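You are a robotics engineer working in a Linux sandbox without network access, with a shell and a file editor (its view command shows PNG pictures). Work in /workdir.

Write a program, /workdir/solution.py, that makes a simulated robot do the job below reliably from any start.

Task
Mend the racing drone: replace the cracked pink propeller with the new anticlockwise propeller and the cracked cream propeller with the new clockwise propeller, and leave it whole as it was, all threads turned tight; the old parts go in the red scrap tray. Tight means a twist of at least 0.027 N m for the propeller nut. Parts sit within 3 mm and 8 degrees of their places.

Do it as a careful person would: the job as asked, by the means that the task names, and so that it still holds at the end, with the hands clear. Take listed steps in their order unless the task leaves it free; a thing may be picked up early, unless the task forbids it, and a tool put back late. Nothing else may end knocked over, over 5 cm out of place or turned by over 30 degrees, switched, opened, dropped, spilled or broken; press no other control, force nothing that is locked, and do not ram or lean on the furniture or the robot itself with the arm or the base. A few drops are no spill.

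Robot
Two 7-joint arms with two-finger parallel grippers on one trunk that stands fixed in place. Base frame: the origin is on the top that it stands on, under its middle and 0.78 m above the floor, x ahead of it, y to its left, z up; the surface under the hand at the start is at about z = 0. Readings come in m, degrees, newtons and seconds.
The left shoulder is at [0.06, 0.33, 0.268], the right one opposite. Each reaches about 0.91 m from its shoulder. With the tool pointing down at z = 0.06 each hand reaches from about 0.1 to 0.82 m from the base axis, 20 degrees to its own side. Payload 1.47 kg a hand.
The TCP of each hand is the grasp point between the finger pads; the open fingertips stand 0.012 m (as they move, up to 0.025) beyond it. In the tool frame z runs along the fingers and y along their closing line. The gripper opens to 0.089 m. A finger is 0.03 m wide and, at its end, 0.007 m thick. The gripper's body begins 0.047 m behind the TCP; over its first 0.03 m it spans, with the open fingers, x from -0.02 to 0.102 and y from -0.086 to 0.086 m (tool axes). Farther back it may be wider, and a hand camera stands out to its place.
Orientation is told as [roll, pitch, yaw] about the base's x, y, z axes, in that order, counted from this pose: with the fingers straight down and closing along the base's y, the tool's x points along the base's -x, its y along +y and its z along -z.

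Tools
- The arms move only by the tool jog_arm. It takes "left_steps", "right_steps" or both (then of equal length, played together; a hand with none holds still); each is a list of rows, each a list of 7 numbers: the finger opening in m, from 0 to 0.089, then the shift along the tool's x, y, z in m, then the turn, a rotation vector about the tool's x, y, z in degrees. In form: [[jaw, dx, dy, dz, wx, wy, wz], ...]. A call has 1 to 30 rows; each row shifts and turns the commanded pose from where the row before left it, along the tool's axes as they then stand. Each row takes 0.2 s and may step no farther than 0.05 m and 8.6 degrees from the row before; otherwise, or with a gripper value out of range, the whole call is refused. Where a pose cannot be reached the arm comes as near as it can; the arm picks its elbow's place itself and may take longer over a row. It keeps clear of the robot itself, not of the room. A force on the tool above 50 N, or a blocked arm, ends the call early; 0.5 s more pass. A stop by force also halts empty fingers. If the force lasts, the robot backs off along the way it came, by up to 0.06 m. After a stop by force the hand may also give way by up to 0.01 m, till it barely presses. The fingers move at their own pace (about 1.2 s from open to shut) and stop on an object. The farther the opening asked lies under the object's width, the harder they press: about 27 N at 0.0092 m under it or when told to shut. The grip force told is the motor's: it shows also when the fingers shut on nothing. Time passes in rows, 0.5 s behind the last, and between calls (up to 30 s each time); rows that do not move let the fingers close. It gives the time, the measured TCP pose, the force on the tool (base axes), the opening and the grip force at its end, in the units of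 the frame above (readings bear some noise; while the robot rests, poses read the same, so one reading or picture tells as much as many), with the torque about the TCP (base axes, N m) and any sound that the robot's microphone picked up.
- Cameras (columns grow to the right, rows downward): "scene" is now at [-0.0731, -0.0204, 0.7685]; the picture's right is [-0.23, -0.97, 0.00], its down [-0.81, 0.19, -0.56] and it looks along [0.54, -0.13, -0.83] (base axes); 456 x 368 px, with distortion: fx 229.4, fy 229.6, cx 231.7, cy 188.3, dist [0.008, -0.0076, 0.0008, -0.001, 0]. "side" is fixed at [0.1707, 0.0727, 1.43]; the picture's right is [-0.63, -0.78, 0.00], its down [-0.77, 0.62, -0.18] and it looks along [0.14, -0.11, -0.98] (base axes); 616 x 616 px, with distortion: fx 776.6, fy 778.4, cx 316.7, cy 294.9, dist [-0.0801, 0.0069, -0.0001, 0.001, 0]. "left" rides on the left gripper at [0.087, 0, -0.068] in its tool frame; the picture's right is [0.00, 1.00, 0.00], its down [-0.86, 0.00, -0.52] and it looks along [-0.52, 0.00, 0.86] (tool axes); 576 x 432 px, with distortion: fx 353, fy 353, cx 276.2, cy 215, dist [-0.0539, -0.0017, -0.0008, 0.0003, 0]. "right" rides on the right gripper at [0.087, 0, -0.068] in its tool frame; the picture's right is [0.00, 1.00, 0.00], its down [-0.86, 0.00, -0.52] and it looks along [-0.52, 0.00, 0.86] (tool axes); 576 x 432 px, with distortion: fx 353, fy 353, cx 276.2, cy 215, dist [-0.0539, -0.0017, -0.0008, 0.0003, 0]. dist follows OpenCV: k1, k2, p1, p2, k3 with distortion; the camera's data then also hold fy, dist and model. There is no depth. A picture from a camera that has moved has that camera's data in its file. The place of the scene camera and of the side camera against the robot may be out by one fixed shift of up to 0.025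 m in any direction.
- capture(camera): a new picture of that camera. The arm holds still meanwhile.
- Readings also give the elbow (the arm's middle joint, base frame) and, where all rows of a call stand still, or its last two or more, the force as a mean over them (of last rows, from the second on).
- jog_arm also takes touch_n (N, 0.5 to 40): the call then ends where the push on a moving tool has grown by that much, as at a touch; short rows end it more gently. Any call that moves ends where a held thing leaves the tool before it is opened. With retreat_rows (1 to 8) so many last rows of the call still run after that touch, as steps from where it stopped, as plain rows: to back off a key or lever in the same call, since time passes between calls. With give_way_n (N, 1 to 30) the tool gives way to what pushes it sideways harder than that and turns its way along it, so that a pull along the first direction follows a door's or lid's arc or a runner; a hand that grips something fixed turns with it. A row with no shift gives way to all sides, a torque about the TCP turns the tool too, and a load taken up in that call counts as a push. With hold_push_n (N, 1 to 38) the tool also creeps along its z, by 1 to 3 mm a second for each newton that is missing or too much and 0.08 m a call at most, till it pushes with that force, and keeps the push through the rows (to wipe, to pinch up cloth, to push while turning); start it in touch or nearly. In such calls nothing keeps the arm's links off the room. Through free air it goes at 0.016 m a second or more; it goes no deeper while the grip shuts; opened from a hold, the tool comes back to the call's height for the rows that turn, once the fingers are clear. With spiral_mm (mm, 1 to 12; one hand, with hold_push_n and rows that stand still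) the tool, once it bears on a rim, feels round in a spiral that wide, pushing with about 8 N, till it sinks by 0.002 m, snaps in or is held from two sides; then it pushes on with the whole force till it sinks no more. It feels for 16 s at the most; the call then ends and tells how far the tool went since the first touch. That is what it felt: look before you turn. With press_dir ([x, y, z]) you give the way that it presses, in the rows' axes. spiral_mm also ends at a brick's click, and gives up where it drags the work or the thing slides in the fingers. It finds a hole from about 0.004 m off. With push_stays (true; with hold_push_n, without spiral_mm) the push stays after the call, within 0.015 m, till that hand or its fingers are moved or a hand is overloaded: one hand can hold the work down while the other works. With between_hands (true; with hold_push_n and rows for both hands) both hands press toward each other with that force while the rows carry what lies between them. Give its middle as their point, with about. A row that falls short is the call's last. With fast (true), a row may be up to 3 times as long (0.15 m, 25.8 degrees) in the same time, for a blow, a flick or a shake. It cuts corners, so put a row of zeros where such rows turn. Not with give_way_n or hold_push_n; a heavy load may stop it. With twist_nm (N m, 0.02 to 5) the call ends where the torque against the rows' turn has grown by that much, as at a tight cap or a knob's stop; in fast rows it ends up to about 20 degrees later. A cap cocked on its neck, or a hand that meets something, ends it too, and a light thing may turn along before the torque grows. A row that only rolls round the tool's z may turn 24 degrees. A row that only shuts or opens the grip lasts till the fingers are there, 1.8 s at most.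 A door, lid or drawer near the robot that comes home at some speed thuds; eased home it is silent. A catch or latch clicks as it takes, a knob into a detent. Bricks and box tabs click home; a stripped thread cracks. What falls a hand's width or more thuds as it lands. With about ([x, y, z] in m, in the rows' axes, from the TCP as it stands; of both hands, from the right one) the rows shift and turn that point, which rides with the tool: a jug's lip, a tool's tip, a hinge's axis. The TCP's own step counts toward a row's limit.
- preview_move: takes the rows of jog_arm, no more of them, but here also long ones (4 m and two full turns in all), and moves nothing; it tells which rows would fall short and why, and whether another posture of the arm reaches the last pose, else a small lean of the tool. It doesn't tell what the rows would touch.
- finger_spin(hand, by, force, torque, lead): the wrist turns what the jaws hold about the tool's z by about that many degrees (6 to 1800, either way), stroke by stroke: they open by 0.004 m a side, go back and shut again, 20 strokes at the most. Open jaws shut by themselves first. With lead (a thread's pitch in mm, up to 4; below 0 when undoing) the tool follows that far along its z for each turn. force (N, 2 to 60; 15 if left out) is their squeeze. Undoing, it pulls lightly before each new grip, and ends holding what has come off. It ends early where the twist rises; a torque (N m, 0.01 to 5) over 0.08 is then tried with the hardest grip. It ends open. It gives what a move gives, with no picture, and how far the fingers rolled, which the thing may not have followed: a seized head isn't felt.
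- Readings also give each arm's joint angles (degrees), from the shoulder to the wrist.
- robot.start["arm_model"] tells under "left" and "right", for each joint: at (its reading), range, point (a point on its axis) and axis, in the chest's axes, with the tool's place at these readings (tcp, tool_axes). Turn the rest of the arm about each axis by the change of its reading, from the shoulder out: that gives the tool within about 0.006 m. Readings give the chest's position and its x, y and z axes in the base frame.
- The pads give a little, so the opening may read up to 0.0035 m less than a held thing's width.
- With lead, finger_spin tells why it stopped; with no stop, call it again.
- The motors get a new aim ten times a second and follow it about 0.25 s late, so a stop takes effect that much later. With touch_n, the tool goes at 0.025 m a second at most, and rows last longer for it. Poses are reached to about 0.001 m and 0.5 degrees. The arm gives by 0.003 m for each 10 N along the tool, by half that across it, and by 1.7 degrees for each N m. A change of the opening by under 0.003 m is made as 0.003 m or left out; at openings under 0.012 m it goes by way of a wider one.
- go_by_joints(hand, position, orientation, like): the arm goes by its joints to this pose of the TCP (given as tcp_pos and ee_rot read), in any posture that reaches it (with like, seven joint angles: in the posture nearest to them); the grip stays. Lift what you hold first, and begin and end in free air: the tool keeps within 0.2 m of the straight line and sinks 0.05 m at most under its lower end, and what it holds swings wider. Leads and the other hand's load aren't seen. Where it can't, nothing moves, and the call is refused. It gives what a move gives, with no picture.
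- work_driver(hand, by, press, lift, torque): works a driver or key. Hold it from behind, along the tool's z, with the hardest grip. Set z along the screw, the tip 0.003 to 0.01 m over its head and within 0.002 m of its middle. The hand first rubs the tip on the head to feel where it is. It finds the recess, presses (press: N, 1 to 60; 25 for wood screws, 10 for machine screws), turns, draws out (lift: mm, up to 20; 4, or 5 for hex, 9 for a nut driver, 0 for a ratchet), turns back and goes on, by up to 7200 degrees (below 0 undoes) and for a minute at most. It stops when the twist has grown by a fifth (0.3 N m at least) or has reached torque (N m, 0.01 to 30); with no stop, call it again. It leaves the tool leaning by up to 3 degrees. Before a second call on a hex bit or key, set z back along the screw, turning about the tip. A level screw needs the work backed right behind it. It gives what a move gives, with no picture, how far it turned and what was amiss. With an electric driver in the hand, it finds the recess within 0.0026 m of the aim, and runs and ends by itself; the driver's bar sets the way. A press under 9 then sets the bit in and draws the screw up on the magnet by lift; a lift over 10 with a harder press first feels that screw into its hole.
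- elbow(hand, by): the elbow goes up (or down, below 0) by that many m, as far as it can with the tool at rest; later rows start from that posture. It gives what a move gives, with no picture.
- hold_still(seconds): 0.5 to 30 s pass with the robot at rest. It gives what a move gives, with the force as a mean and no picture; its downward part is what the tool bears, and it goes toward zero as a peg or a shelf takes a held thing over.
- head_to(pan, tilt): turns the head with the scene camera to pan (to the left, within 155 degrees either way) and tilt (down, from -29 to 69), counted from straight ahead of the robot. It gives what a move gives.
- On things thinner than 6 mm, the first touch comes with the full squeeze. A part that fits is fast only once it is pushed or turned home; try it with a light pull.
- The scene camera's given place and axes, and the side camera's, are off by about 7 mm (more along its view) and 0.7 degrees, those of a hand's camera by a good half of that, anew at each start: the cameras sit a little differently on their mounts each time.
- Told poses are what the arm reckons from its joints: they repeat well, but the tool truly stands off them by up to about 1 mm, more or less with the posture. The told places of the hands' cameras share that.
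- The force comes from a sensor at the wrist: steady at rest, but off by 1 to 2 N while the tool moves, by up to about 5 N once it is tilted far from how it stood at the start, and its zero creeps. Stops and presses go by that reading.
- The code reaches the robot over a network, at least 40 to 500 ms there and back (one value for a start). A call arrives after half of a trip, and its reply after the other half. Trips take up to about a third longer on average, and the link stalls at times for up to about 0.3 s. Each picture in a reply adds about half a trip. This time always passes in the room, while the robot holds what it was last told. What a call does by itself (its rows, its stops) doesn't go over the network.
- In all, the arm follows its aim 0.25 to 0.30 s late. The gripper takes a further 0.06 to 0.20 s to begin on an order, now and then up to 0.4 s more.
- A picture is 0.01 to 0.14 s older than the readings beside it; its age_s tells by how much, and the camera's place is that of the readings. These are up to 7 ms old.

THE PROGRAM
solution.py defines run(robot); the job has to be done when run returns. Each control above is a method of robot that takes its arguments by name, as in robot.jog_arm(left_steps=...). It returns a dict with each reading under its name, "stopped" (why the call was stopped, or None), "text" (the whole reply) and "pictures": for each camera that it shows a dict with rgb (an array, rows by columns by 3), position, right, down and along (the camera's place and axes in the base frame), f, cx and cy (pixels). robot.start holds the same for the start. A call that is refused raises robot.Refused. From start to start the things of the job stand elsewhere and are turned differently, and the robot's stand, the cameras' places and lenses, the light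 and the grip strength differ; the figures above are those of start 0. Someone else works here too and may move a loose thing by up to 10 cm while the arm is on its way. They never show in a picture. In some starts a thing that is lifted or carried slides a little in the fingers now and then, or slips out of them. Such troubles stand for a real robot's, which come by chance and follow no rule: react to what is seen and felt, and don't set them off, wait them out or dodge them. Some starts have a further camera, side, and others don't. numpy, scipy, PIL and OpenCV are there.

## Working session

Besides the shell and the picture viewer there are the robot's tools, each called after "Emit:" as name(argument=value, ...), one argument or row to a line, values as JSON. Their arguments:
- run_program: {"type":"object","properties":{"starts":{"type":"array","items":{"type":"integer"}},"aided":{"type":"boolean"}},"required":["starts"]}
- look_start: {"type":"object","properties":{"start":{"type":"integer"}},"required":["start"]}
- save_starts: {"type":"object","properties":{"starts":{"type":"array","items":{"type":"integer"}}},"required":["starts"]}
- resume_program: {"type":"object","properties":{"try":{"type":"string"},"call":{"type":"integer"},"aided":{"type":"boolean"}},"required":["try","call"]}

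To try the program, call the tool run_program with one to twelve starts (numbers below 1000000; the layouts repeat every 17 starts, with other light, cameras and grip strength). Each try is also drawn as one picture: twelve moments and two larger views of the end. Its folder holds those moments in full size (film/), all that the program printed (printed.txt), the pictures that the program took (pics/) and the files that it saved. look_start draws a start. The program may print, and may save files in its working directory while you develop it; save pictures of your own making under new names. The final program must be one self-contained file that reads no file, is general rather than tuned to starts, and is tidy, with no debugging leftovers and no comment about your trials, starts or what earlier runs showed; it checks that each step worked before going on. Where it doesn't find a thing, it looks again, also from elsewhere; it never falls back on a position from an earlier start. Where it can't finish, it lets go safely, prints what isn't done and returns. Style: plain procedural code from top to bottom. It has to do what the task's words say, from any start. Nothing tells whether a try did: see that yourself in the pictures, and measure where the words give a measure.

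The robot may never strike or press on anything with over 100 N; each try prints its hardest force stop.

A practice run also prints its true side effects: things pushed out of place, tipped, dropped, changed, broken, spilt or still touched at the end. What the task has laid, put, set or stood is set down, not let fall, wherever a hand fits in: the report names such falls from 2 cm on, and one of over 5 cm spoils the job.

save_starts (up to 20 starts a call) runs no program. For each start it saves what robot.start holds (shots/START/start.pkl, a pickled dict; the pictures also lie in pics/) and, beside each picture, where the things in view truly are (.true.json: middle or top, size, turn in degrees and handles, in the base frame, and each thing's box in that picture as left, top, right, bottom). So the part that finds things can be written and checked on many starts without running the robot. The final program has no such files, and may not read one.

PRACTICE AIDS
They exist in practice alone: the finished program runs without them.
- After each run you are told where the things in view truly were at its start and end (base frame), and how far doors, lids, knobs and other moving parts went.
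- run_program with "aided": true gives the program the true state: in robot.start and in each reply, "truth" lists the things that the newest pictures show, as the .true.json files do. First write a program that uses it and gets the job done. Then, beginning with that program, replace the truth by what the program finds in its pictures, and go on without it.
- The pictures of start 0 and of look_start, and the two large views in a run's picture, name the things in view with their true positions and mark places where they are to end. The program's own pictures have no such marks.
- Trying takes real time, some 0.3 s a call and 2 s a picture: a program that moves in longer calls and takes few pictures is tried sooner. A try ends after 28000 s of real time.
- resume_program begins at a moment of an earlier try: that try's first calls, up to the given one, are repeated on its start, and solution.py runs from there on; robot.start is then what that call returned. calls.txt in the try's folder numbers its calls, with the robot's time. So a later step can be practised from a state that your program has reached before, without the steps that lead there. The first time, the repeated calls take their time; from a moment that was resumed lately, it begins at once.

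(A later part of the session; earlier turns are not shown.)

Emit:
run_program(
  starts=[123,126],
  aided=true,
)

```text
start 123: the program ran to its end; ended at 1070 s after 424 calls; force stops 0; side effects: none; picture: runs/039_start123/film.png
truly, at the start (base frame, m): clockwise propeller middle [0.411, -0.05, 0.035], turned -90.0 degrees; anticlockwise propeller middle [0.429, 0.264, 0.024], turned -87.0 degrees; anticlockwise propeller middle [0.282, -0.046, 0.035], turned -90.0 degrees; clockwise propeller middle [0.433, 0.133, 0.024], turned -87.0 degrees; propeller nut middle [0.422, -0.056, 0.041], turned -90.0 degrees; propeller nut middle [0.423, -0.234, 0.041], turned -90.0 degrees; propeller nut middle [0.286, -0.058, 0.041], turned -90.0 degrees; propeller nut middle [0.289, -0.237, 0.041], turned -90.0 degrees; cracked pink propeller middle [0.433, -0.238, 0.035], turned -90.0 degrees; cracked cream propeller middle [0.296, -0.228, 0.035], turned -90.0 degrees; red scrap tray top [0.245, -0.505, 0.004], turned -90.0 degrees; soldering iron middle [0.613, -0.542, 0.113], turned -91.0 degrees; soldering iron cord middle [0.435, -0.627, 0.037]; drinking glass middle [0.555, -0.438, 0.052], turned -90.0 degrees; tip sponge middle [0.568, -0.55, 0.041], turned -90.0 degrees; coiled cable middle [0.638, -0.394, 0.467], turned -4.0 degrees
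truly, at the end (base frame, m): clockwise propeller middle [0.408, -0.051, 0.035], turned -91.0 degrees; anticlockwise propeller middle [0.426, -0.231, 0.035], turned -42.0 degrees; anticlockwise propeller middle [0.28, -0.044, 0.035], turned -91.0 degrees; clockwise propeller middle [0.433, 0.133, 0.024], turned -87.0 degrees; propeller nut middle [0.419, -0.058, 0.041], turned -91.0 degrees; propeller nut middle [0.416, -0.236, 0.041], turned -63.0 degrees; propeller nut middle [0.283, -0.057, 0.041], turned -91.0 degrees; propeller nut middle [0.356, -0.3, 0.007], turned 1.0 degrees; cracked pink propeller middle [0.238, -0.489, 0.008], turned 169.0 degrees; cracked cream propeller middle [0.413, -0.339, 0.009], turned -102.0 degrees; red scrap tray top [0.245, -0.505, 0.004], turned -90.0 degrees; spare arm middle [0.239, 0.545, 0.005], turned -90.0 degrees; spare arm middle [0.267, 0.545, 0.005], turned -90.0 degrees; spare parts tray middle [0.277, 0.545, 0.009], turned -90.0 degrees; spare motor middle [0.305, 0.553, 0.02], turned -110.0 degrees; spare motor middle [0.307, 0.51, 0.02], turned -90.0 degrees
truly, parts that move: battery connector turns from 0 (shut) to 82 (open) degrees: 67.1 at the start, 67.1 to 67.1 on the way, 67.1 at the end; front right motor turns from 0 (shut) to 360 (open) degrees: -0 at the start, -0 to -0 on the way, 0 at the end; front left motor turns from 0 (shut) to 360 (open) degrees: -0 at the start, -9.8 to 28.4 on the way, 26.7 at the end; rear left motor turns from 0 (shut) to 360 (open) degrees: -0 at the start, -65.3 to 28.4 on the way, -42.6 at the end; rear right motor turns from 0 (shut) to 360 (open) degrees: 0 at the start, 0 to 0 on the way, 0 at the end; second screw box lid turns from 0 (shut) to 150 (open) degrees: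 -0 at the start, -0 to -0 on the way, -0 at the end; third screw box lid turns from 0 (shut) to 150 (open) degrees: -0 at the start, -0 to -0 on the way, -0 at the end; first screw box lid turns from 0 (shut) to 150 (open) degrees: -0 at the start, -0 to -0 on the way, -0 at the end

start 126: the program ran to its end; ended at 1182 s after 432 calls; force stops 0; side effects: none; picture: runs/039_start126/film.png
truly, at the start (base frame, m): clockwise propeller middle [0.461, -0.1, 0.035], turned -90.0 degrees; anticlockwise propeller middle [0.527, 0.221, 0.024], turned -100.0 degrees; anticlockwise propeller middle [0.332, -0.096, 0.035], turned -90.0 degrees; clockwise propeller middle [0.502, 0.093, 0.024], turned -100.0 degrees; propeller nut middle [0.472, -0.106, 0.041], turned -90.0 degrees; propeller nut middle [0.473, -0.284, 0.041], turned -90.0 degrees; propeller nut middle [0.339, -0.287, 0.041], turned -90.0 degrees; cracked pink propeller middle [0.483, -0.288, 0.035], turned -90.0 degrees; cracked cream propeller middle [0.346, -0.278, 0.035], turned -90.0 degrees; battery connector middle [0.415, -0.16, 0.055], turned to 67.1 degrees (shut 0.0, open 82.0); rear right motor middle [0.472, -0.106, 0.022], turned to -0.0 degrees (shut 0.0, open 360.0); front right motor middle [0.336, -0.108, 0.022], turned to -0.0 degrees (shut 0.0, open 360.0); racing drone middle [0.403, -0.197, 0.047], turned -90.0 degrees; second screw box lid middle [0.555, -0.077, 0.01], turned to -0.0 degrees (shut 0.0, open 150.0); third screw box lid middle [0.555, -0.119, 0.01], turned to -0.0 degrees (shut 0.0, open 150.0); first screw box lid middle [0.555, -0.037, 0.01], turned to -0.0 degrees (shut 0.0, open 150.0)
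truly, at the end (base frame, m): clockwise propeller middle [0.454, -0.098, 0.035], turned -90.0 degrees; anticlockwise propeller middle [0.475, -0.279, 0.035], turned -51.0 degrees; anticlockwise propeller middle [0.325, -0.094, 0.035], turned -90.0 degrees; clockwise propeller middle [0.502, 0.093, 0.024], turned -100.0 degrees; propeller nut middle [0.464, -0.104, 0.041], turned -90.0 degrees; propeller nut middle [0.465, -0.282, 0.041], turned -26.0 degrees; propeller nut middle [0.328, -0.106, 0.041], turned -90.0 degrees; propeller nut middle [0.404, -0.348, 0.007], turned -7.0 degrees; cracked pink propeller middle [0.29, -0.54, 0.008], turned 170.0 degrees; cracked cream propeller middle [0.455, -0.405, 0.009], turned 140.0 degrees; red scrap tray top [0.295, -0.555, 0.004], turned -90.0 degrees; spare arm middle [0.289, 0.495, 0.005], turned -90.0 degrees; spare arm middle [0.317, 0.495, 0.005], turned -90.0 degrees; front left motor middle [0.331, -0.285, 0.022], turned to 24.8 degrees (shut 0.0, open 360.0); spare parts tray middle [0.327, 0.495, 0.009], turned -90.0 degrees; spare motor middle [0.362, 0.547, 0.02], turned -35.0 degrees
truly, parts that move: battery connector turns from 0 (shut) to 82 (open) degrees: 67.1 at the start, 67.1 to 67.1 on the way, 67.1 at the end; rear right motor turns from 0 (shut) to 360 (open) degrees: -0 at the start, -0 to -0 on the way, 0 at the end; front right motor turns from 0 (shut) to 360 (open) degrees: -0 at the start, -0 to -0 on the way, -0 at the end; second screw box lid turns from 0 (shut) to 150 (open) degrees: -0 at the start, -0 to -0 on the way, -0 at the end; third screw box lid turns from 0 (shut) to 150 (open) degrees: -0 at the start, -0 to -0 on the way, -0 at the end; first screw box lid turns from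 0 (shut) to 150 (open) degrees: -0 at the start, -0 to -0 on the way, -0 at the end; front left motor turns from 0 (shut) to 360 (open) degrees: -0 at the start, -0.2 to 27.3 on the way, 24.8 at the end; rear left motor turns from 0 (shut) to 360 (open) degrees: -0 at the start, -9.3 to 94.7 on the way, 37.9 at the end
```

```bash
cd /workdir; cut -c1-215 runs/039_start123/log.txt | sed -E 's/propeller nut/nut/; s/, 0\.0\]/]/' | grep -v -E "see_motor True" | head -120
```

```text
== survey (None) t2 c1 [0.3912, -0.5074, 0.2958] h-180 w0.0888 F[0.0, 0.1, 0.1] T0.00
   find_drone  ([0.4231, -0.237], [0.2861, -0.2422, 0.0], 2.178)
   calibrate  [0.0001, 0.001, 0.0047, 0.0017, -0.0026, -0.0031]
== remove_nut (pink) t32 c22 [0.2608, -0.1769, 0.1969] h-69 w0.0300 F[-0.1, 0.1, -0.1] T0.02
   touch True t43 c28 [0.4218, -0.2331, 0.0708] h-81 w0.0000 F[-0.7, 0.3, 0.7] T0.01
   feel_top 0.0467 t44 c29 [0.4212, -0.2329, 0.0807] h-81 w0.0000 F[-0.8, -0.4, -0.1] T0.00
   touch False t49 c33 [0.4216, -0.2339, 0.0647] h-69 w0.0240 F[-0.3, -0.1] T0.02
   turn_rotor True t54 c38 [0.4209, -0.2335, 0.0903] h-80 w0.0300 F[-0.4, 0.1, -0.2] T0.00
   block  t62 c41 [0.4211, -0.2335, 0.0901] h-80 w0.0300 F[-0.5, 0.0, -0.1] T0.00
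   touch True t227 c68 [0.3609, -0.3, 0.0282] h-59 w0.0079 F[-0.7, 0.0, -0.1] T0.01
   park_nut  t230 c70 [0.3606, -0.3002, 0.0761] h-59 w0.0235 F[-0.6, -0.2, -0.1] T0.00
== scrap_prop (pink) t236 c73 [0.3608, -0.3002, 0.076] h-59 w0.0235 F[-0.7, -0.1] T0.00
   find_tray  [0.2436, -0.5041, 0.025]
   touch False t261 c86 [0.4436, -0.2228, 0.0451] h114 w0.0888 F[-0.5, 0.0, 0.1] T0.02
   take_prop  t262 c87 [0.4431, -0.2232, 0.045] h114 w0.0809 F[-1.9, -0.4, 0.9] T0.00
    !! t267 c89 [0.4404, -0.2173, 0.0697] h128 w0.0809 F[-0.8, -0.3, 0.3] T0.00 jog_arm  ['heard: pop']
   touch True t280 c95 [0.246, -0.5045, 0.0198] h0 w0.0809 F[-0.9, 0.3, 0.6] T0.01
== fit_prop (pink) t283 c98 [0.2448, -0.5034, 0.1262] h0 w0.0888 F[-0.3, 0.1, -0.2] T0.00
   find_loose ([0.4158, 0.2666, 0.024], 10.37, [0.4062, 0.199, 0.3528]) ['anticlockwise  [0.429, 0.264, 0.024] y-87.0 t0']
   find_hub ([0.4177, 0.2686, 0.0265], 0.2766) guess [0.4172, 0.2673, 0.0265] ['anticlockwise  [0.429, 0.264, 0.024] y-87.0 t0']
   touch False t306 c110 [0.4421, 0.2725, 0.0312] h100 w0.0888 F[-0.5, 0.1] T0.01
   take_prop  t308 c111 [0.4421, 0.2727, 0.0317] h100 w0.0809 F[-0.5, 0.1, 0.5] T0.00
   find_hub ([0.4203, -0.2293, 0.0624], 0.2952) guess [0.421, -0.2297, 0.0624] ['anticlockwise  [0.432, -0.229, 0.06] y-60.0 t1']
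   touch True t336 c122 [0.4443, -0.223, 0.0588] h128 w0.0809 F[-0.3, 0.2, 0.4] T0.01
   feel_round  t342 c123 [0.4462, -0.2233, 0.0588] h128 w0.0809 F[-0.1, -0.1, 0.8] T0.02
   find_hub ([0.4262, -0.2386, 0.0532], 0.2928) guess [0.4264, -0.2379, 0.0532] ['anticlockwise  [0.438, -0.237, 0.052] y-60.0 t1']
   touch True t348 c127 [0.4431, -0.2193, 0.0587] h128 w0.0809 F[-0.2, 0.3, 0.9] T0.01
   feel_round  t355 c128 [0.4441, -0.2202, 0.0512] h128 w0.0809 F[-2.9, -0.7, 1.4] T-0.02
   touch True t358 c129 [0.445, -0.2195, 0.0441] h128 w0.0809 F[-0.7, 0.0, 2.1] T0.01
    !! t379 c139 [0.4257, -0.234, 0.0631] h-80 w0.0103 F[-1.2, 0.0, 3.3] T0.01 jog_arm stopped in row 27 (right hand): the force on the tool changed by as much as was asked; the ['heard: snap']
   touch True t379 c139 [0.4257, -0.234, 0.0631] h-80 w0.0103 F[-1.2, 0.0, 3.3] T0.01
   touch False t387 c146 [0.4246, -0.2341, 0.0653] h-105 w0.0235 F[-0.1, 0.4, 0.2] T0.01
   turn_rotor False t394 c151 [0.4252, -0.2336, 0.0898] h-80 w0.0300 F[-0.6, 0.5, 0.4] T0.00
== fit_nut (pink) t394 c151 [0.4252, -0.2336, 0.0898] h-80 w0.0300 F[-0.6, 0.5, 0.4] T0.00
   touch False t399 c155 [0.4229, -0.234, 0.0656] h-89 w0.0240 F[-0.3, 0.4, 0.3] T0.01
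   turn_rotor False t404 c160 [0.423, -0.2345, 0.0892] h-80 w0.0300 F[-0.3, 0.6, -0.1] T0.01
   find_nut ([0.36, -0.2995, 0.007], [0.0, 0.0, 1.0], 0.9019) #32 ['nut [0.361, -0.3, 0.007] y-60.0 t0']
   touch False t426 c171 [0.3604, -0.2995, 0.0346] h-59 w0.0199 F[-0.8, 0.2, 0.5] T0.01
   touch False t428 c172 [0.3599, -0.2995, 0.0284] h-59 w0.0199 F[-0.6, 0.4, 0.5] T0.02
   pick_nut 0.0284 t431 c174 [0.3596, -0.2995, 0.0847] h-59 w0.0079 F[-0.6, 0.2, 0.1] T0.02
   block  t440 c179 [0.4214, -0.2346, 0.0843] h-20 w0.0079 F[-0.7, 0.5, -0.1] T0.01
   touch True t444 c181 [0.4221, -0.2347, 0.067] h-20 w0.0079 F[-0.1, -0.2, -0.3] T0.02
    !! t609 c207 [0.4185, -0.2351, 0.0661] h-56 w0.0079 F[-0.3, 0.4, 0.6] T0.00 jog_arm stopped in row 10 (right hand): the torque grew by the amount asked; the commanded pose is []
    !! t613 c209 [0.4194, -0.2352, 0.0651] h-27 w0.0091 F[-0.3, 0.7, 0.4] T0.01 jog_arm stopped in row 3 (right hand): the torque grew by the amount asked; the commanded pose is  []
   touch True t630 c219 [0.4165, -0.2344, 0.0708] h-80 w0.0000 F[-0.4, 0.7, 1.0] T0.01
   feel_top 0.0467 t631 c220 [0.4171, -0.2337, 0.0808] h-80 w0.0000 F[-0.2, 0.5, 0.2] T0.00
== remove_nut (cream) t631 c220 [0.4171, -0.2337, 0.0808] h-80 w0.0000 F[-0.2, 0.5, 0.2] T0.00
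   touch True t643 c228 [0.2831, -0.2358, 0.0709] h-73 w0.0000 F[-0.5, 0.5, 0.5] T0.01
   feel_top 0.0468 t644 c229 [0.2822, -0.2362, 0.08] h-73 w0.0000 F[-0.3, 0.5, 0.6] T0.00
   touch False t650 c233 [0.2829, -0.2353, 0.0658] h-67 w0.0240 F[-0.4, 0.3, 0.4] T-0.01
   turn_rotor True t655 c238 [0.2833, -0.2356, 0.0902] h-72 w0.0300 F[-0.2, 0.3, 0.3] T-0.01
   block  t665 c241 [0.2832, -0.2358, 0.0898] h-72 w0.0300 F[-0.5, 0.6, 0.1] T-0.01
   touch True t828 c268 [0.3562, -0.2997, 0.028] h-59 w0.0079 F[-0.3, 0.9, 0.9] T0.00
   park_nut  t831 c270 [0.3558, -0.2986, 0.0766] h-59 w0.0235 F[0.1, 1.0, 0.4] T-0.01
== scrap_prop (cream) t838 c273 [0.3559, -0.2992, 0.0773] h-59 w0.0235 F[0.0, 0.7, 0.4] T0.00
   find_tray  [0.2439, -0.5039, 0.025]
   touch False t858 c286 [0.2695, -0.2575, 0.0453] h-25 w0.0883 F[-0.1, 0.9, 0.7] T0.01
   take_prop  t860 c287 [0.2695, -0.2577, 0.0458] h-26 w0.0787 F[-0.1, 0.3, 1.3] T0.00
    !! t864 c289 [0.2705, -0.2577, 0.0688] h-23 w0.0787 F[-0.2, 0.7, 0.3] T-0.01 jog_arm  ['heard: pop']
While scrapping the cracked cream propeller: the red scrap tray is no longer where it was.
== let_go () t873 c298 [0.2842, -0.5051, 0.0699] h0 w0.0787 F[0.1, 0.8, 0.8] T0.00
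   touch True t885 c304 [0.3841, -0.3589, 0.0215] h-60 w0.0787 F[-0.5, 0.5, 1.8] T0.01
== scrap_prop (cream) t890 c308 [0.383, -0.359, 0.1273] h-60 w0.0888 F[0.0, 0.9, 0.7] T0.00
   find_tray  [0.244, -0.5034, 0.025]
   find_loose ([0.4018, -0.3484, 0.024], 89.66, [0.381, -0.358, 0.3536]) ['cracked cream  [0.416, -0.342, 0.01] y-100.0 t10']
   find_hub ([0.4055, -0.3474, 0.0095], 0.2424) guess [0.4062, -0.346, 0.0095] ['cracked cream  [0.416, -0.342, 0.01] y-100.0 t10']
   touch True t914 c322 [0.3841, -0.3607, 0.0177] h-59 w0.0888 F[0.1, 0.6, 1.2] T0.02
   take_prop  t916 c323 [0.3855, -0.3607, 0.0213] h-59 w0.0785 F[-1.5, 1.5, 12.2] T0.03
    !! t917 c324 [0.3839, -0.3606, 0.0292] h-59 w0.0703 F[-0.1, 0.9, 0.7] T0.01 jog_arm stopped in row 5 (right hand): the held thing left the tool; the commanded pose is now the []
While scrapping the cracked cream propeller: the propeller slipped out of the fingers.
== let_go () t917 c324 [0.3839, -0.3606, 0.0292] h-59 w0.0703 F[-0.1, 0.9, 0.7] T0.01
== scrap_prop (cream) t921 c326 [0.3835, -0.3598, 0.0914] h-59 w0.0883 F[0.2, 0.9, 0.8] T0.00
   find_tray  [0.244, -0.5035, 0.025]
   find_loose ([0.3965, -0.3504, 0.024], 91.92, [0.3813, -0.3599, 0.3529]) ['cracked cream  [0.41, -0.342, 0.01] y-99.0 t9']
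   find_hub ([0.3998, -0.3485, 0.0095], 0.2365) guess [0.4008, -0.3473, 0.0095] ['cracked cream  [0.41, -0.342, 0.01] y-99.0 t9']
   touch False t946 c342 [0.3782, -0.3619, 0.0173] h-58 w0.0883 F[-0.2, 1.1, 1.4] T0.02
   take_prop  t948 c343 [0.3807, -0.3613, 0.0211] h-58 w0.0787 F[-2.7, 1.4, 14.8] T0.03
    !! t950 c344 [0.3793, -0.3617, 0.0301] h-58 w0.0720 F[0.2, 1.2, 0.7] T0.00 jog_arm stopped in row 5 (right hand): the held thing left the tool; the commanded pose is now the []
While scrapping the cracked cream propeller: the propeller slipped out of the fingers.
== let_go () t950 c344 [0.3793, -0.3617, 0.0301] h-58 w0.0720 F[0.2, 1.2, 0.7] T0.00
== scrap_prop (cream) t953 c346 [0.379, -0.3612, 0.0921] h-58 w0.0888 F[0.2, 0.8, 0.7] T-0.01
   find_tray  [0.244, -0.5035, 0.025]
   find_loose ([0.3923, -0.3509, 0.024], 94.29, [0.377, -0.3609, 0.3534]) ['cracked cream  [0.404, -0.343, 0.01] y-97.0 t7']
   find_hub ([0.3945, -0.3497, 0.0097], 0.2338) guess [0.3952, -0.3475, 0.0097] ['cracked cream  [0.404, -0.343, 0.01] y-97.0 t7']
   touch True t979 c362 [0.3735, -0.3638, 0.017] h-56 w0.0888 F[-1.1, 0.5, 2.4] T0.04
   take_prop  t980 c363 [0.3759, -0.3634, 0.0212] h-56 w0.0792 F[-2.2, 3.7, 13.5] T0.01
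While scrapping the cracked cream propeller: the red scrap tray is no longer where it was.
== let_go () t995 c375 [0.2732, -0.5055, 0.0703] h0 w0.0792 F[-0.1, 0.8, 0.5] T0.00
   touch True t1007 c381 [0.3833, -0.3581, 0.0218] h-60 w0.0792 F[-0.8, 0.5, 1.0] T0.01
== scrap_prop (cream) t1011 c385 [0.3832, -0.3591, 0.1265] h-60 w0.0888 F[-0.3, 0.7, 0.7] T0.01
   find_tray  [0.2441, -0.5035, 0.025]
   find_loose ([0.4014, -0.3463, 0.024], 89.7, [0.3812, -0.3579, 0.3532]) ['cracked cream  [0.415, -0.34, 0.009] y-101.0 t0']
   find_hub ([0.4046, -0.3476, 0.0138], 0.2622) guess [0.4017, -0.3439, 0.0138] ['cracked cream  [0.415, -0.34, 0.009] y-101.0 t0']
   touch False t1035 c399 [0.3824, -0.3599, 0.0188] h-60 w0.0888 F[-0.2, 0.7, 0.6] T0.00
   take_prop  t1037 c400 [0.3837, -0.3598, 0.0213] h-60 w0.0787 F[-1.9, 0.7, 7.9] T-0.01
While scrapping the cracked cream propeller: the red scrap tray is no longer where it was.
== let_go () t1051 c412 [0.2733, -0.5043, 0.0694] h0 w0.0787 F[-0.2, 0.8, 0.1] T0.00
   touch True t1063 c418 [0.3831, -0.3582, 0.0217] h-60 w0.0787 F[0.0, 0.6, 1.0] T0.00
Stopped: five attempts have failed. Not done: scrapping the cracked cream propeller; fitting the new cream propeller; tightening the cream nut.
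END t1069 c424 [0.2816, -0.3004, 0.2973] h8 w0.0888 F[0.4, 1.3, -0.2] T-0.11
clockwise prop [0.408, -0.051, 0.035] y-91.0 t0
anticlockwise  [0.426, -0.231, 0.035] y-42.0 t0
anticlockwise  [0.28, -0.044, 0.035] y-91.0 t0
nut [0.419, -0.058, 0.041] y-91.0 t0
nut [0.416, -0.236, 0.041] y-63.0 t0
nut [0.283, -0.057, 0.041] y-91.0 t0
nut [0.356, -0.3, 0.007] y1.0 t0
cracked pink p [0.238, -0.489, 0.008] y169.0 t0
cracked cream  [0.413, -0.339, 0.009] y-102.0 t0
```

```bash
cd /workdir && wc -l dev/r/*.py && cat dev/build.sh dev/sub.py && cat dev/r/a_head.py dev/r/b_motion.py
```

```text
   49 dev/r/a_head.py
  171 dev/r/b_motion.py
  188 dev/r/c_see.py
  192 dev/r/d_find.py
  439 dev/r/e_task.py
   61 dev/r/z_dbg.py
 1100 total
#!/bin/bash
cd /workdir; cat dev/r/[a-e]_*.py > dev/final.py; cat dev/final.py "$@" > solution.py; python -c "import ast;ast.parse(open('/workdir/solution.py').read())" && wc -l dev/final.py
D='/workdir/dev/r/d_find.py'; E='/workdir/dev/r/e_task.py'; A='/workdir/dev/r/a_head.py'; B='/workdir/dev/r/b_motion.py'; C='/workdir/dev/r/c_see.py'; Z='/workdir/dev/r/z_dbg.py'
def sub(f,a,b):
    s=open(f).read(); assert s.count(a)==1,(a,s.count(a)); open(f,'w').write(s.replace(a,b))
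"""Replaces the two cracked propellers of the racing drone.

The right hand does the work and its camera does the looking. While a nut is turned, the shut
fingers of the left hand stand between two blades as a post, so that the motor cannot spin.
Lengths are in metres, angles in degrees, places in the base frame.
"""
import cv2
import numpy as np
from scipy.optimize import least_squares
from scipy.spatial.transform import Rotation

# The robot.
SHOULDER = {'left': np.array([0.06, 0.33, 0.268]), 'right': np.array([0.06, -0.33, 0.268])}
UPRIGHT = np.diag([-1.0, 1.0, -1.0])        # the tool's axes at orientation [0, 0, 0]
LENS = np.array([0.087, 0.0, -0.068])       # the hand camera, in the tool's axes
TIPS = 0.0241                               # the shut fingertips beyond the TCP

# Finger openings.
OPEN, PROP_SHUT, NUT_OPEN, NUT_SHUT = 0.089, 0.072, 0.016, 0.004

# Heights over the bench: the mat, a motor's spoked top, its shaft's end, the tray's rim, and the
# middle of a propeller that lies flat, hangs on its stand or sits on a motor.
MAT, WHEEL, SHAFT, RIM = 0.003, 0.0283, 0.0468, 0.025
FLAT, PEG, SEAT = 0.007, 0.024, 0.035

# The parts' shapes.
WHEELBASE, TRACK = 0.134, 0.178             # from motor to motor, along and across the drone
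TRAY_SIDE = 0.16
BLADES = {'pink': (0, 117, 231), 'cream': (0, 120, 240)}
HUB_R, HUB_H = (0.003, 0.006), 0.0055       # radii of bore and rim, and the height that shows
NUT_PARTS = (((0.0053, -0.0032), (0.0053, -0.0026)),                    # flange and body, as
             ((0.0045, -0.0026), (0.0045, 0.0009), (0.0034, 0.0035)))   # radius over height
PITCH = 0.0008

# Room round each motor, counted from the drone's nose-to-tail line: where the post stands, how
# the left hand points (heading, tilt, roll), its posture and where it comes from, and where a
# blade has to point for the propeller to clear the battery straps as it goes on or off.
ROOM = {
    'pink': dict(post=42, hand=(-115, 57, -72), like=[31, 50, 0, 80, 66, 66, -52],
                 wait=(0.0, 0.16, 0.10), blade=36),
    'cream': dict(post=147, hand=(-55, 55, -73), like=[78, 45, 2, 125, 30, -45, 65],
                  wait=(0.0, 0.10, 0.13), blade=245),
}

now = {}    # the robot, its last reply and what is known of the bench


class Setback(Exception):
    """A step has not worked; it may be begun again."""


# ---------------------------------------------------------------- geometry

def unit(angle):
    return np.array([np.cos(np.radians(angle)), np.sin(np.radians(angle)), 0.0])


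def up(height):
    return np.array([0.0, 0.0, height])


def at(point, height):
    return np.array([point[0], point[1], height])


def direction(vector):
    return float(np.degrees(np.arctan2(vector[1], vector[0])))


def wrap(angle, period=360.0):
    return (angle + period / 2) % period - period / 2


def gap(a, b):
    return float(np.hypot(a[0] - b[0], a[1] - b[1]))


def bearing(point, hand='right'):
    return direction(point - SHOULDER[hand])


def facing(heading, tilt=0.0, roll=0.0):
    """Tool axes: the camera lies toward heading, and the fingers lean that way by tilt."""
    return Rotation.from_euler('ZYZ', [heading + 180, tilt, -roll], degrees=True).as_matrix() @ UPRIGHT


def heading_of(axes):
    return direction(axes[:, 1]) + 90


# ---------------------------------------------------------------- moves

def order(control, **arguments):
    now['reply'] = getattr(now['robot'], control)(**arguments)
    now['snapped'] = now['snapped'] or 'heard: snap' in now['reply']['text']
    return now['reply']['stopped']


def reading(name, hand='right'):
    return np.array(now['reply'][hand + '_' + name])


def pose(hand='right'):
    axes = Rotation.from_euler('xyz', reading('ee_rot', hand), degrees=True).as_matrix() @ UPRIGHT
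    return reading('tcp_pos', hand), axes


def here():
    return pose()[0]


def aim(hand='right'):
    """The commanded pose, drawn toward the measured one so that no offset builds up."""
    (point, axes), (seen, seen_axes) = now[hand + ' aim'], pose(hand)
    turn = Rotation.from_matrix(axes.T @ seen_axes).as_rotvec()
    return point + 0.4 * (seen - point), axes @ Rotation.from_rotvec(0.4 * turn).as_matrix()


def row(jaw, shift=(0, 0, 0), turn=(0, 0, 0)):
    return [jaw, *shift, *turn]


def jog(rows, hand='right', **options):
    """Plays the rows and follows the commanded pose; tells whether something stopped them."""
    point, axes = aim(hand)
    for first in range(0, len(rows), 30):
        part = np.array(rows[first:first + 30], float)
        now[hand + ' jaw'] = part[-1, 0]
        stopped = order('jog_arm', **{hand + '_steps': part.tolist()}, **options)
        for step in part:
            point, axes = point + axes @ step[1:4], axes @ Rotation.from_rotvec(step[4:], degrees=True).as_matrix()
        astray = stopped or 'hold_push_n' in options or np.linalg.norm(point - pose(hand)[0]) > 0.008
        now[hand + ' aim'] = pose(hand) if astray else (point, axes)
        if stopped:
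            return True
    return False


def grip(jaw):
    jog([row(jaw)])
    return float(reading('width'))


def glide(point, axes=None, hand='right', step=0.04, jaw=None, **options):
    """Moves the TCP along a straight line; tells whether something stopped it."""
    origin, start = aim(hand)
    turn = Rotation.from_matrix(start.T @ (start if axes is None else axes)).as_rotvec(degrees=True)
    count = int(np.ceil(max(np.linalg.norm(point - origin) / step, np.linalg.norm(turn) / 8, 1)))
    rows = []
    for k in range(count):
        frame = start @ Rotation.from_rotvec(turn * k / count, degrees=True).as_matrix()
        rows.append(row(now[hand + ' jaw'] if jaw is None else jaw, frame.T @ (point - origin) / count, turn / count))
    return jog(rows, hand, **options)


def check_load():
    """Notes where the right hand has lost what it carried."""
    if now['load'] and (reading('width') < now['right jaw'] + 0.003
                        or 'left the tool' in (now['reply']['stopped'] or '')):
        load, now['load'] = now['load'], None
        now['loose ' + load] = at(here(), 0.0)
        raise Setback('the %s slipped out of the fingers' % load)


def touch(point, axes=None, force=1.5, step=0.001):
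    """Moves the right hand gently, up to a touch; tells whether there was one."""
    stopped = glide(point, axes, step=step, touch_n=force)
    check_load()
    return stopped


def move(point, axes=None, **options):
    """Moves the right hand through free air, and turns it the way round that its wrist allows."""
    if axes is not None:
        first, last = wrap(heading_of(pose()[1]) - bearing(here())), wrap(heading_of(axes) - bearing(point))
        if abs(last - first) > 150:
            half = (here() + point) / 2
            move(half, facing(bearing(half) + (first + last) / 2), **options)
    stopped = glide(point, axes, **options)
    check_load()
    if stopped:
        raise Setback('the right hand met something on its way')


def go_by_joints(hand, point, axes, like=None):
    """Goes into a posture, by default with the elbow straight up; tells whether there was a way."""
    if like is None:
        side = 1 if hand == 'right' else -1
        wrist = bearing(point - 0.24 * axes[:, 2], hand)
        like = [side * wrist, 15, 0, 110, 0, 70, -side * wrap(heading_of(axes) - wrist)]
    turn = Rotation.from_matrix(axes @ UPRIGHT).as_euler('xyz', degrees=True)
    try:
        stopped = order('go_by_joints', hand=hand, position=[float(v) for v in point],
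                        orientation=turn.tolist(), like=[float(v) for v in like])
    except now['robot'].Refused:
        return False
    now[hand + ' aim'] = pose(hand) if stopped else (point, axes)
    if stopped:
        raise Setback('the %s arm met something on its way' % hand)
    return True


def swing(point, axes):
    if not go_by_joints('right', point, axes):
        move(point, axes)


def push_felt():
    """The upward force on the right tool, at rest."""
    order('hold_still', seconds=0.5)
    return float(reading('ft_force')[2])


def feel_round(radius):
    """Presses lightly on what is held and spirals outward, so that it finds the shaft."""
    axes = pose()[1]
    path = [radius * min(1, 0.35 + s) * (s > 0) * unit(720 * s) for s in np.linspace(0, 1, 31)]
    jog([row(now['right jaw'], axes.T @ shift) for shift in np.diff(path, axis=0)],
        hold_push_n=2, press_dir=(axes.T @ up(-1)).tolist())
    check_load()
```

```bash
cd /workdir && cat dev/r/c_see.py
```

```text
# ---------------------------------------------------------------- pictures

def placed(picture, offset):
    """The picture with its camera shifted and turned by offset (m and radians, camera axes)."""
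    axes = np.column_stack([picture['right'], picture['down'], picture['along']])
    return dict(picture, eye=picture['position'] + axes @ offset[:3],
                axes=axes @ Rotation.from_rotvec(offset[3:]).as_matrix())


def pixels(picture, points):
    seen = (np.asarray(points) - picture['eye']) @ picture['axes']
    depth = np.maximum(seen[..., 2], 1e-3)
    x, y = seen[..., 0] / depth, seen[..., 1] / depth
    k1, k2, p1, p2, k3 = picture['dist']
    r = np.minimum(x * x + y * y, 2.5)
    bend = 1 + r * (k1 + r * (k2 + r * k3))
    u = x * bend + 2 * p1 * x * y + p2 * (r + 2 * x * x)
    v = y * bend + 2 * p2 * x * y + p1 * (r + 2 * y * y)
    return np.stack([picture['f'] * u + picture['cx'], picture['fy'] * v + picture['cy']], -1)


def colours(picture, points):
    """The picture's colours at a grid of points; black outside the picture."""
    where = pixels(picture, points).astype(np.float32)
    return cv2.remap(picture['rgb'], where[..., 0], where[..., 1], cv2.INTER_LINEAR).astype(np.float32)


def square(half, pitch):
    """A level grid of points round the origin, indexed by x and y."""
    line = np.arange(-round(half / pitch), round(half / pitch) + 1) * pitch
    return np.stack(np.meshgrid(line, line, [0.0], indexing='ij'), -1)[:, :, 0]


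def blur(image, sigma):
    return cv2.GaussianBlur(image, (0, 0), sigma)


def summit(score, points):
    """The point of the highest score, refined between the grid's points."""
    i, j = np.unravel_index(np.argmax(score[1:-1, 1:-1]), np.subtract(score.shape, 2))
    point = points[i + 1, j + 1].copy()
    for (a, b, c), step in ((score[i:i + 3, j + 1], points[1, 0]), (score[i + 1, j:j + 3], points[0, 1])):
        point += (step - points[0, 0]) * np.clip((a - c) / min(2 * (a - 2 * b + c), -1e-9), -1, 1)
    return point


def find_wheel(picture, guess, reach):
    """The middle of a motor's twelve-spoked top, and how well it matches."""
    pitch, size = 0.0003, 50
    points = at(guess, WHEEL) + square(reach + size * pitch, pitch)
    grey = np.log(blur(colours(picture, points).min(-1), 0.8) + 12)
    grey -= blur(grey, 4)
    grey /= np.sqrt(blur(grey ** 2, 8) + 0.01)
    x, y, _ = np.moveaxis(square(size * pitch, pitch), -1, 0)
    radius, angle = np.hypot(x, y), np.degrees(np.arctan2(y, x))
    best = -1
    for turn in range(0, 30, 3):
        spokes = np.abs(radius * np.radians(wrap(angle - turn, 30))) < 0.0007
        shape = blur(((spokes | (radius > 0.0122)) & (radius < 0.0134)).astype(np.float32), 1.2)
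        shape = (shape - blur(shape, 4)) * (radius > 0.007)
        best = np.maximum(best, cv2.matchTemplate(grey, shape.astype(np.float32), cv2.TM_CCORR_NORMED))
    return summit(best, points[size:-size, size:-size]), float(best.max())


def shifted(image, shift):
    """The image read at a place that lies off by shift (in grid steps along x and y)."""
    matrix = np.float32([[1, 0, -shift[1]], [0, 1, -shift[0]]])
    return cv2.warpAffine(image, matrix, image.shape[1::-1], borderMode=cv2.BORDER_REPLICATE)


def tint(image, kind):
    """Cues in which a blade outdoes its surroundings, and where its colour is likely."""
    red, green, blue = np.moveaxis(np.log(image + 15), -1, 0)
    if kind == 'pink':
        pink = np.clip(np.minimum(red - green, 2.5 * (blue - green) + 0.1), 0, 0.3)
        return np.dstack([pink / 0.12, np.clip(blue - green, -0.1, 0.2) / 0.1]), np.clip((red - green) / 0.1, 0, 1)
    yellow = np.minimum(red, green) - blue
    likely = np.minimum(np.minimum(yellow + 0.35, 0.7 - yellow), np.minimum(0.35 - red + green, green - 4.0))
    return np.dstack([yellow / 0.07, red / 0.3, green / 0.4]), np.clip(likely / 0.15, 0, 1)


def find_stars(picture, kind, guess, reach, least=0.5):
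    """Middle, blade direction and score of each three-bladed star at the height of guess, best first."""
    pitch = 0.001 if reach < 0.04 else 0.002
    size = round(0.07 / pitch)
    points = guess + square(reach + 0.071, pitch)
    cues, likely = (blur(layer, 0.0018 / pitch) for layer in tint(blur(colours(picture, points), 0.6), kind))
    maps = []
    for angle in range(0, 360, 3):
        aside = 0.010 * unit(angle + 90) / pitch
        ridge = (cues - np.maximum(shifted(cues, aside), shifted(cues, -aside))).max(-1)
        ridge = np.tanh(np.minimum(ridge, ridge * likely))
        maps.append(sum(shifted(ridge, r * unit(angle) / pitch)[size:-size, size:-size]
                        for r in np.linspace(0.014, 0.062, 9)) / 9)
    blades = np.array([np.roll(maps, -(angle // 3), 0) for angle in BLADES[kind]])
    score = 0.8 * blades.mean(0) + 0.2 * blades.min(0)
    points, stars = points[size:-size, size:-size], []
    while score.max() > least:
        best = int(np.argmax(score.max((1, 2))))
        a, b, c = (score[(best + k) % 120].max() for k in (-1, 0, 1))
        blade = 3 * best + 3 * (a - c) / min(2 * (a - 2 * b + c), -1e-9) + np.mean(BLADES[kind]) - 122.5
        stars.append((summit(score[best], points), float(blade), float(b)))
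        score[:, np.linalg.norm(points - stars[-1][0], axis=-1) < 0.08] = 0
    return stars


def cracks(picture, hub, blade):
    """How strongly dark lines cross a propeller's blades."""
    depths = []
    for angle in (blade, blade + 120, blade + 240):
        strip = (hub + np.linspace(0.02, 0.058, 77)[:, None, None] * unit(angle + 2.5)
                 + np.linspace(-0.003, 0.003, 7)[:, None] * unit(angle + 90))
        light = np.log(colours(picture, strip).sum(-1) + 45)
        depths.append(np.mean(cv2.morphologyEx(light, cv2.MORPH_BLACKHAT, np.ones((11, 1))) ** 2) ** 0.5)
    return float(np.median(depths))


def find_patch(picture, colour, guess, reach):
    """Middle, turn and sides of the outline of the largest blue or red thing at the height of guess."""
    pitch = 0.002
    points = guess + square(reach, pitch)
    red, green, blue = np.moveaxis(blur(colours(picture, points), 1) + 5, -1, 0)
    if colour == 'blue':
        mask = (blue > 1.7 * red) & (green > 1.3 * red) & (blue > 70)
    else:
        mask = (red > 1.6 * green) & (red > 1.6 * blue) & (green < 1.4 * blue) & (red > 40)
    mask = cv2.morphologyEx(mask.astype(np.uint8), cv2.MORPH_CLOSE, np.ones((5, 5)))
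    mask = cv2.morphologyEx(mask, cv2.MORPH_OPEN, np.ones((7, 7)))
    outlines = cv2.findContours(mask, cv2.RETR_EXTERNAL, cv2.CHAIN_APPROX_NONE)[0]
    if not outlines:
        return guess, 0.0, np.zeros(2)
    (j, i), sides, turn = cv2.minAreaRect(max(outlines, key=cv2.contourArea))
    return points[0, 0] + pitch * np.array([i, j, 0]), -turn, pitch * np.sort(sides)


def find_hub(picture, guess, reach):
    """The middle of a hub's top, by its bore, its rim and its foot, and how well they match."""
    pitch, size = 0.0002, 70
    points = guess + square(reach + size * pitch, pitch)
    along_x, along_y = np.gradient(blur(np.log(colours(picture, points) + 15), 1.5), axis=(0, 1))
    strength = ((along_x ** 2 + along_y ** 2).sum(-1, keepdims=True) + 0.0004) ** 0.8
    edges = np.dstack([(along_x ** 2 - along_y ** 2).sum(-1), 2 * (along_x * along_y).sum(-1)]) / strength
    view = picture['eye'] - guess
    foot = at(view, 0.0) * HUB_H / view[2]
    shape = 0
    for middle, radius in ((0 * foot, HUB_R[0]), (0 * foot, HUB_R[1]), (foot, HUB_R[1])):
        spoke = square(size * pitch, pitch) - middle
        ring = np.exp(-((np.linalg.norm(spoke, axis=-1) - radius) / 0.0003) ** 2) * (spoke @ middle >= 0)
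        angle = 2 * np.arctan2(spoke[..., 1], spoke[..., 0])
        shape = shape + np.dstack([ring * np.cos(angle), ring * np.sin(angle)])
    score = cv2.matchTemplate(edges.astype(np.float32), shape.astype(np.float32), cv2.TM_CCORR) / 900
    return summit(score, points[size:-size, size:-size]), float(score.max())


def nut_shape(view, axis, pitch, size):
    """The outline that a nut with this axis has on the level of its middle, seen along view."""
    across = np.cross(axis, unit(direction(axis) + 90))
    angle = np.linspace(0, 2 * np.pi, 24)[:, None]
    ring = np.cos(angle) * across + np.sin(angle) * np.cross(axis, across)
    shape = np.zeros((2 * size + 1, 2 * size + 1), np.uint8)
    for part in NUT_PARTS:
        points = np.vstack([radius * ring + height * axis for radius, height in part])
        flat = (points - points[:, 2:] * view / view[2])[:, 1::-1] / pitch + size
        cv2.fillConvexPoly(shape, cv2.convexHull(np.int32(16 * flat)), 255, cv2.LINE_AA, 4)
    return shape.astype(np.float32) / 255


def find_nut(pictures, guess, reach, ruled_out=()):
    """Middle, axis (toward its top) and score of a nut on the blue mat, by its outline in all pictures."""
    pitch, band, turns = (0.0003, 15, 36) if reach < 0.03 else (0.0008, 11, 4)
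    size, guess = round(0.015 / pitch), at(guess, FLAT)
    points = guess + square(reach + size * pitch, pitch)
    masks = []
    for picture in pictures:
        red, green, blue = np.moveaxis(colours(picture, points), -1, 0)
        masks.append(np.clip(2.6 - 5 * blur(blue - red, 0.7) / max(np.percentile(blue - red, 70), 20), 0, 1))
    points, best = points[size:-size, size:-size], (guess, up(1), -1.0)
    for axis in [up(1), up(-1)] + [unit(360 * k / turns) for k in range(turns)]:
        score = -sum(np.linalg.norm(points - place, axis=-1) < 0.012 for place in ruled_out)
        for picture, mask in zip(pictures, masks):
            shape = nut_shape(picture['eye'] - guess, axis, pitch, size)
            kernel = (2 * shape - cv2.dilate(shape, np.ones((band, band)))) / shape.sum()
            score = score + cv2.matchTemplate(mask, kernel, cv2.TM_CCORR) / len(pictures)
        if score.max() > best[2]:
            best = (summit(score, points), axis, float(score.max()))
    return best
```

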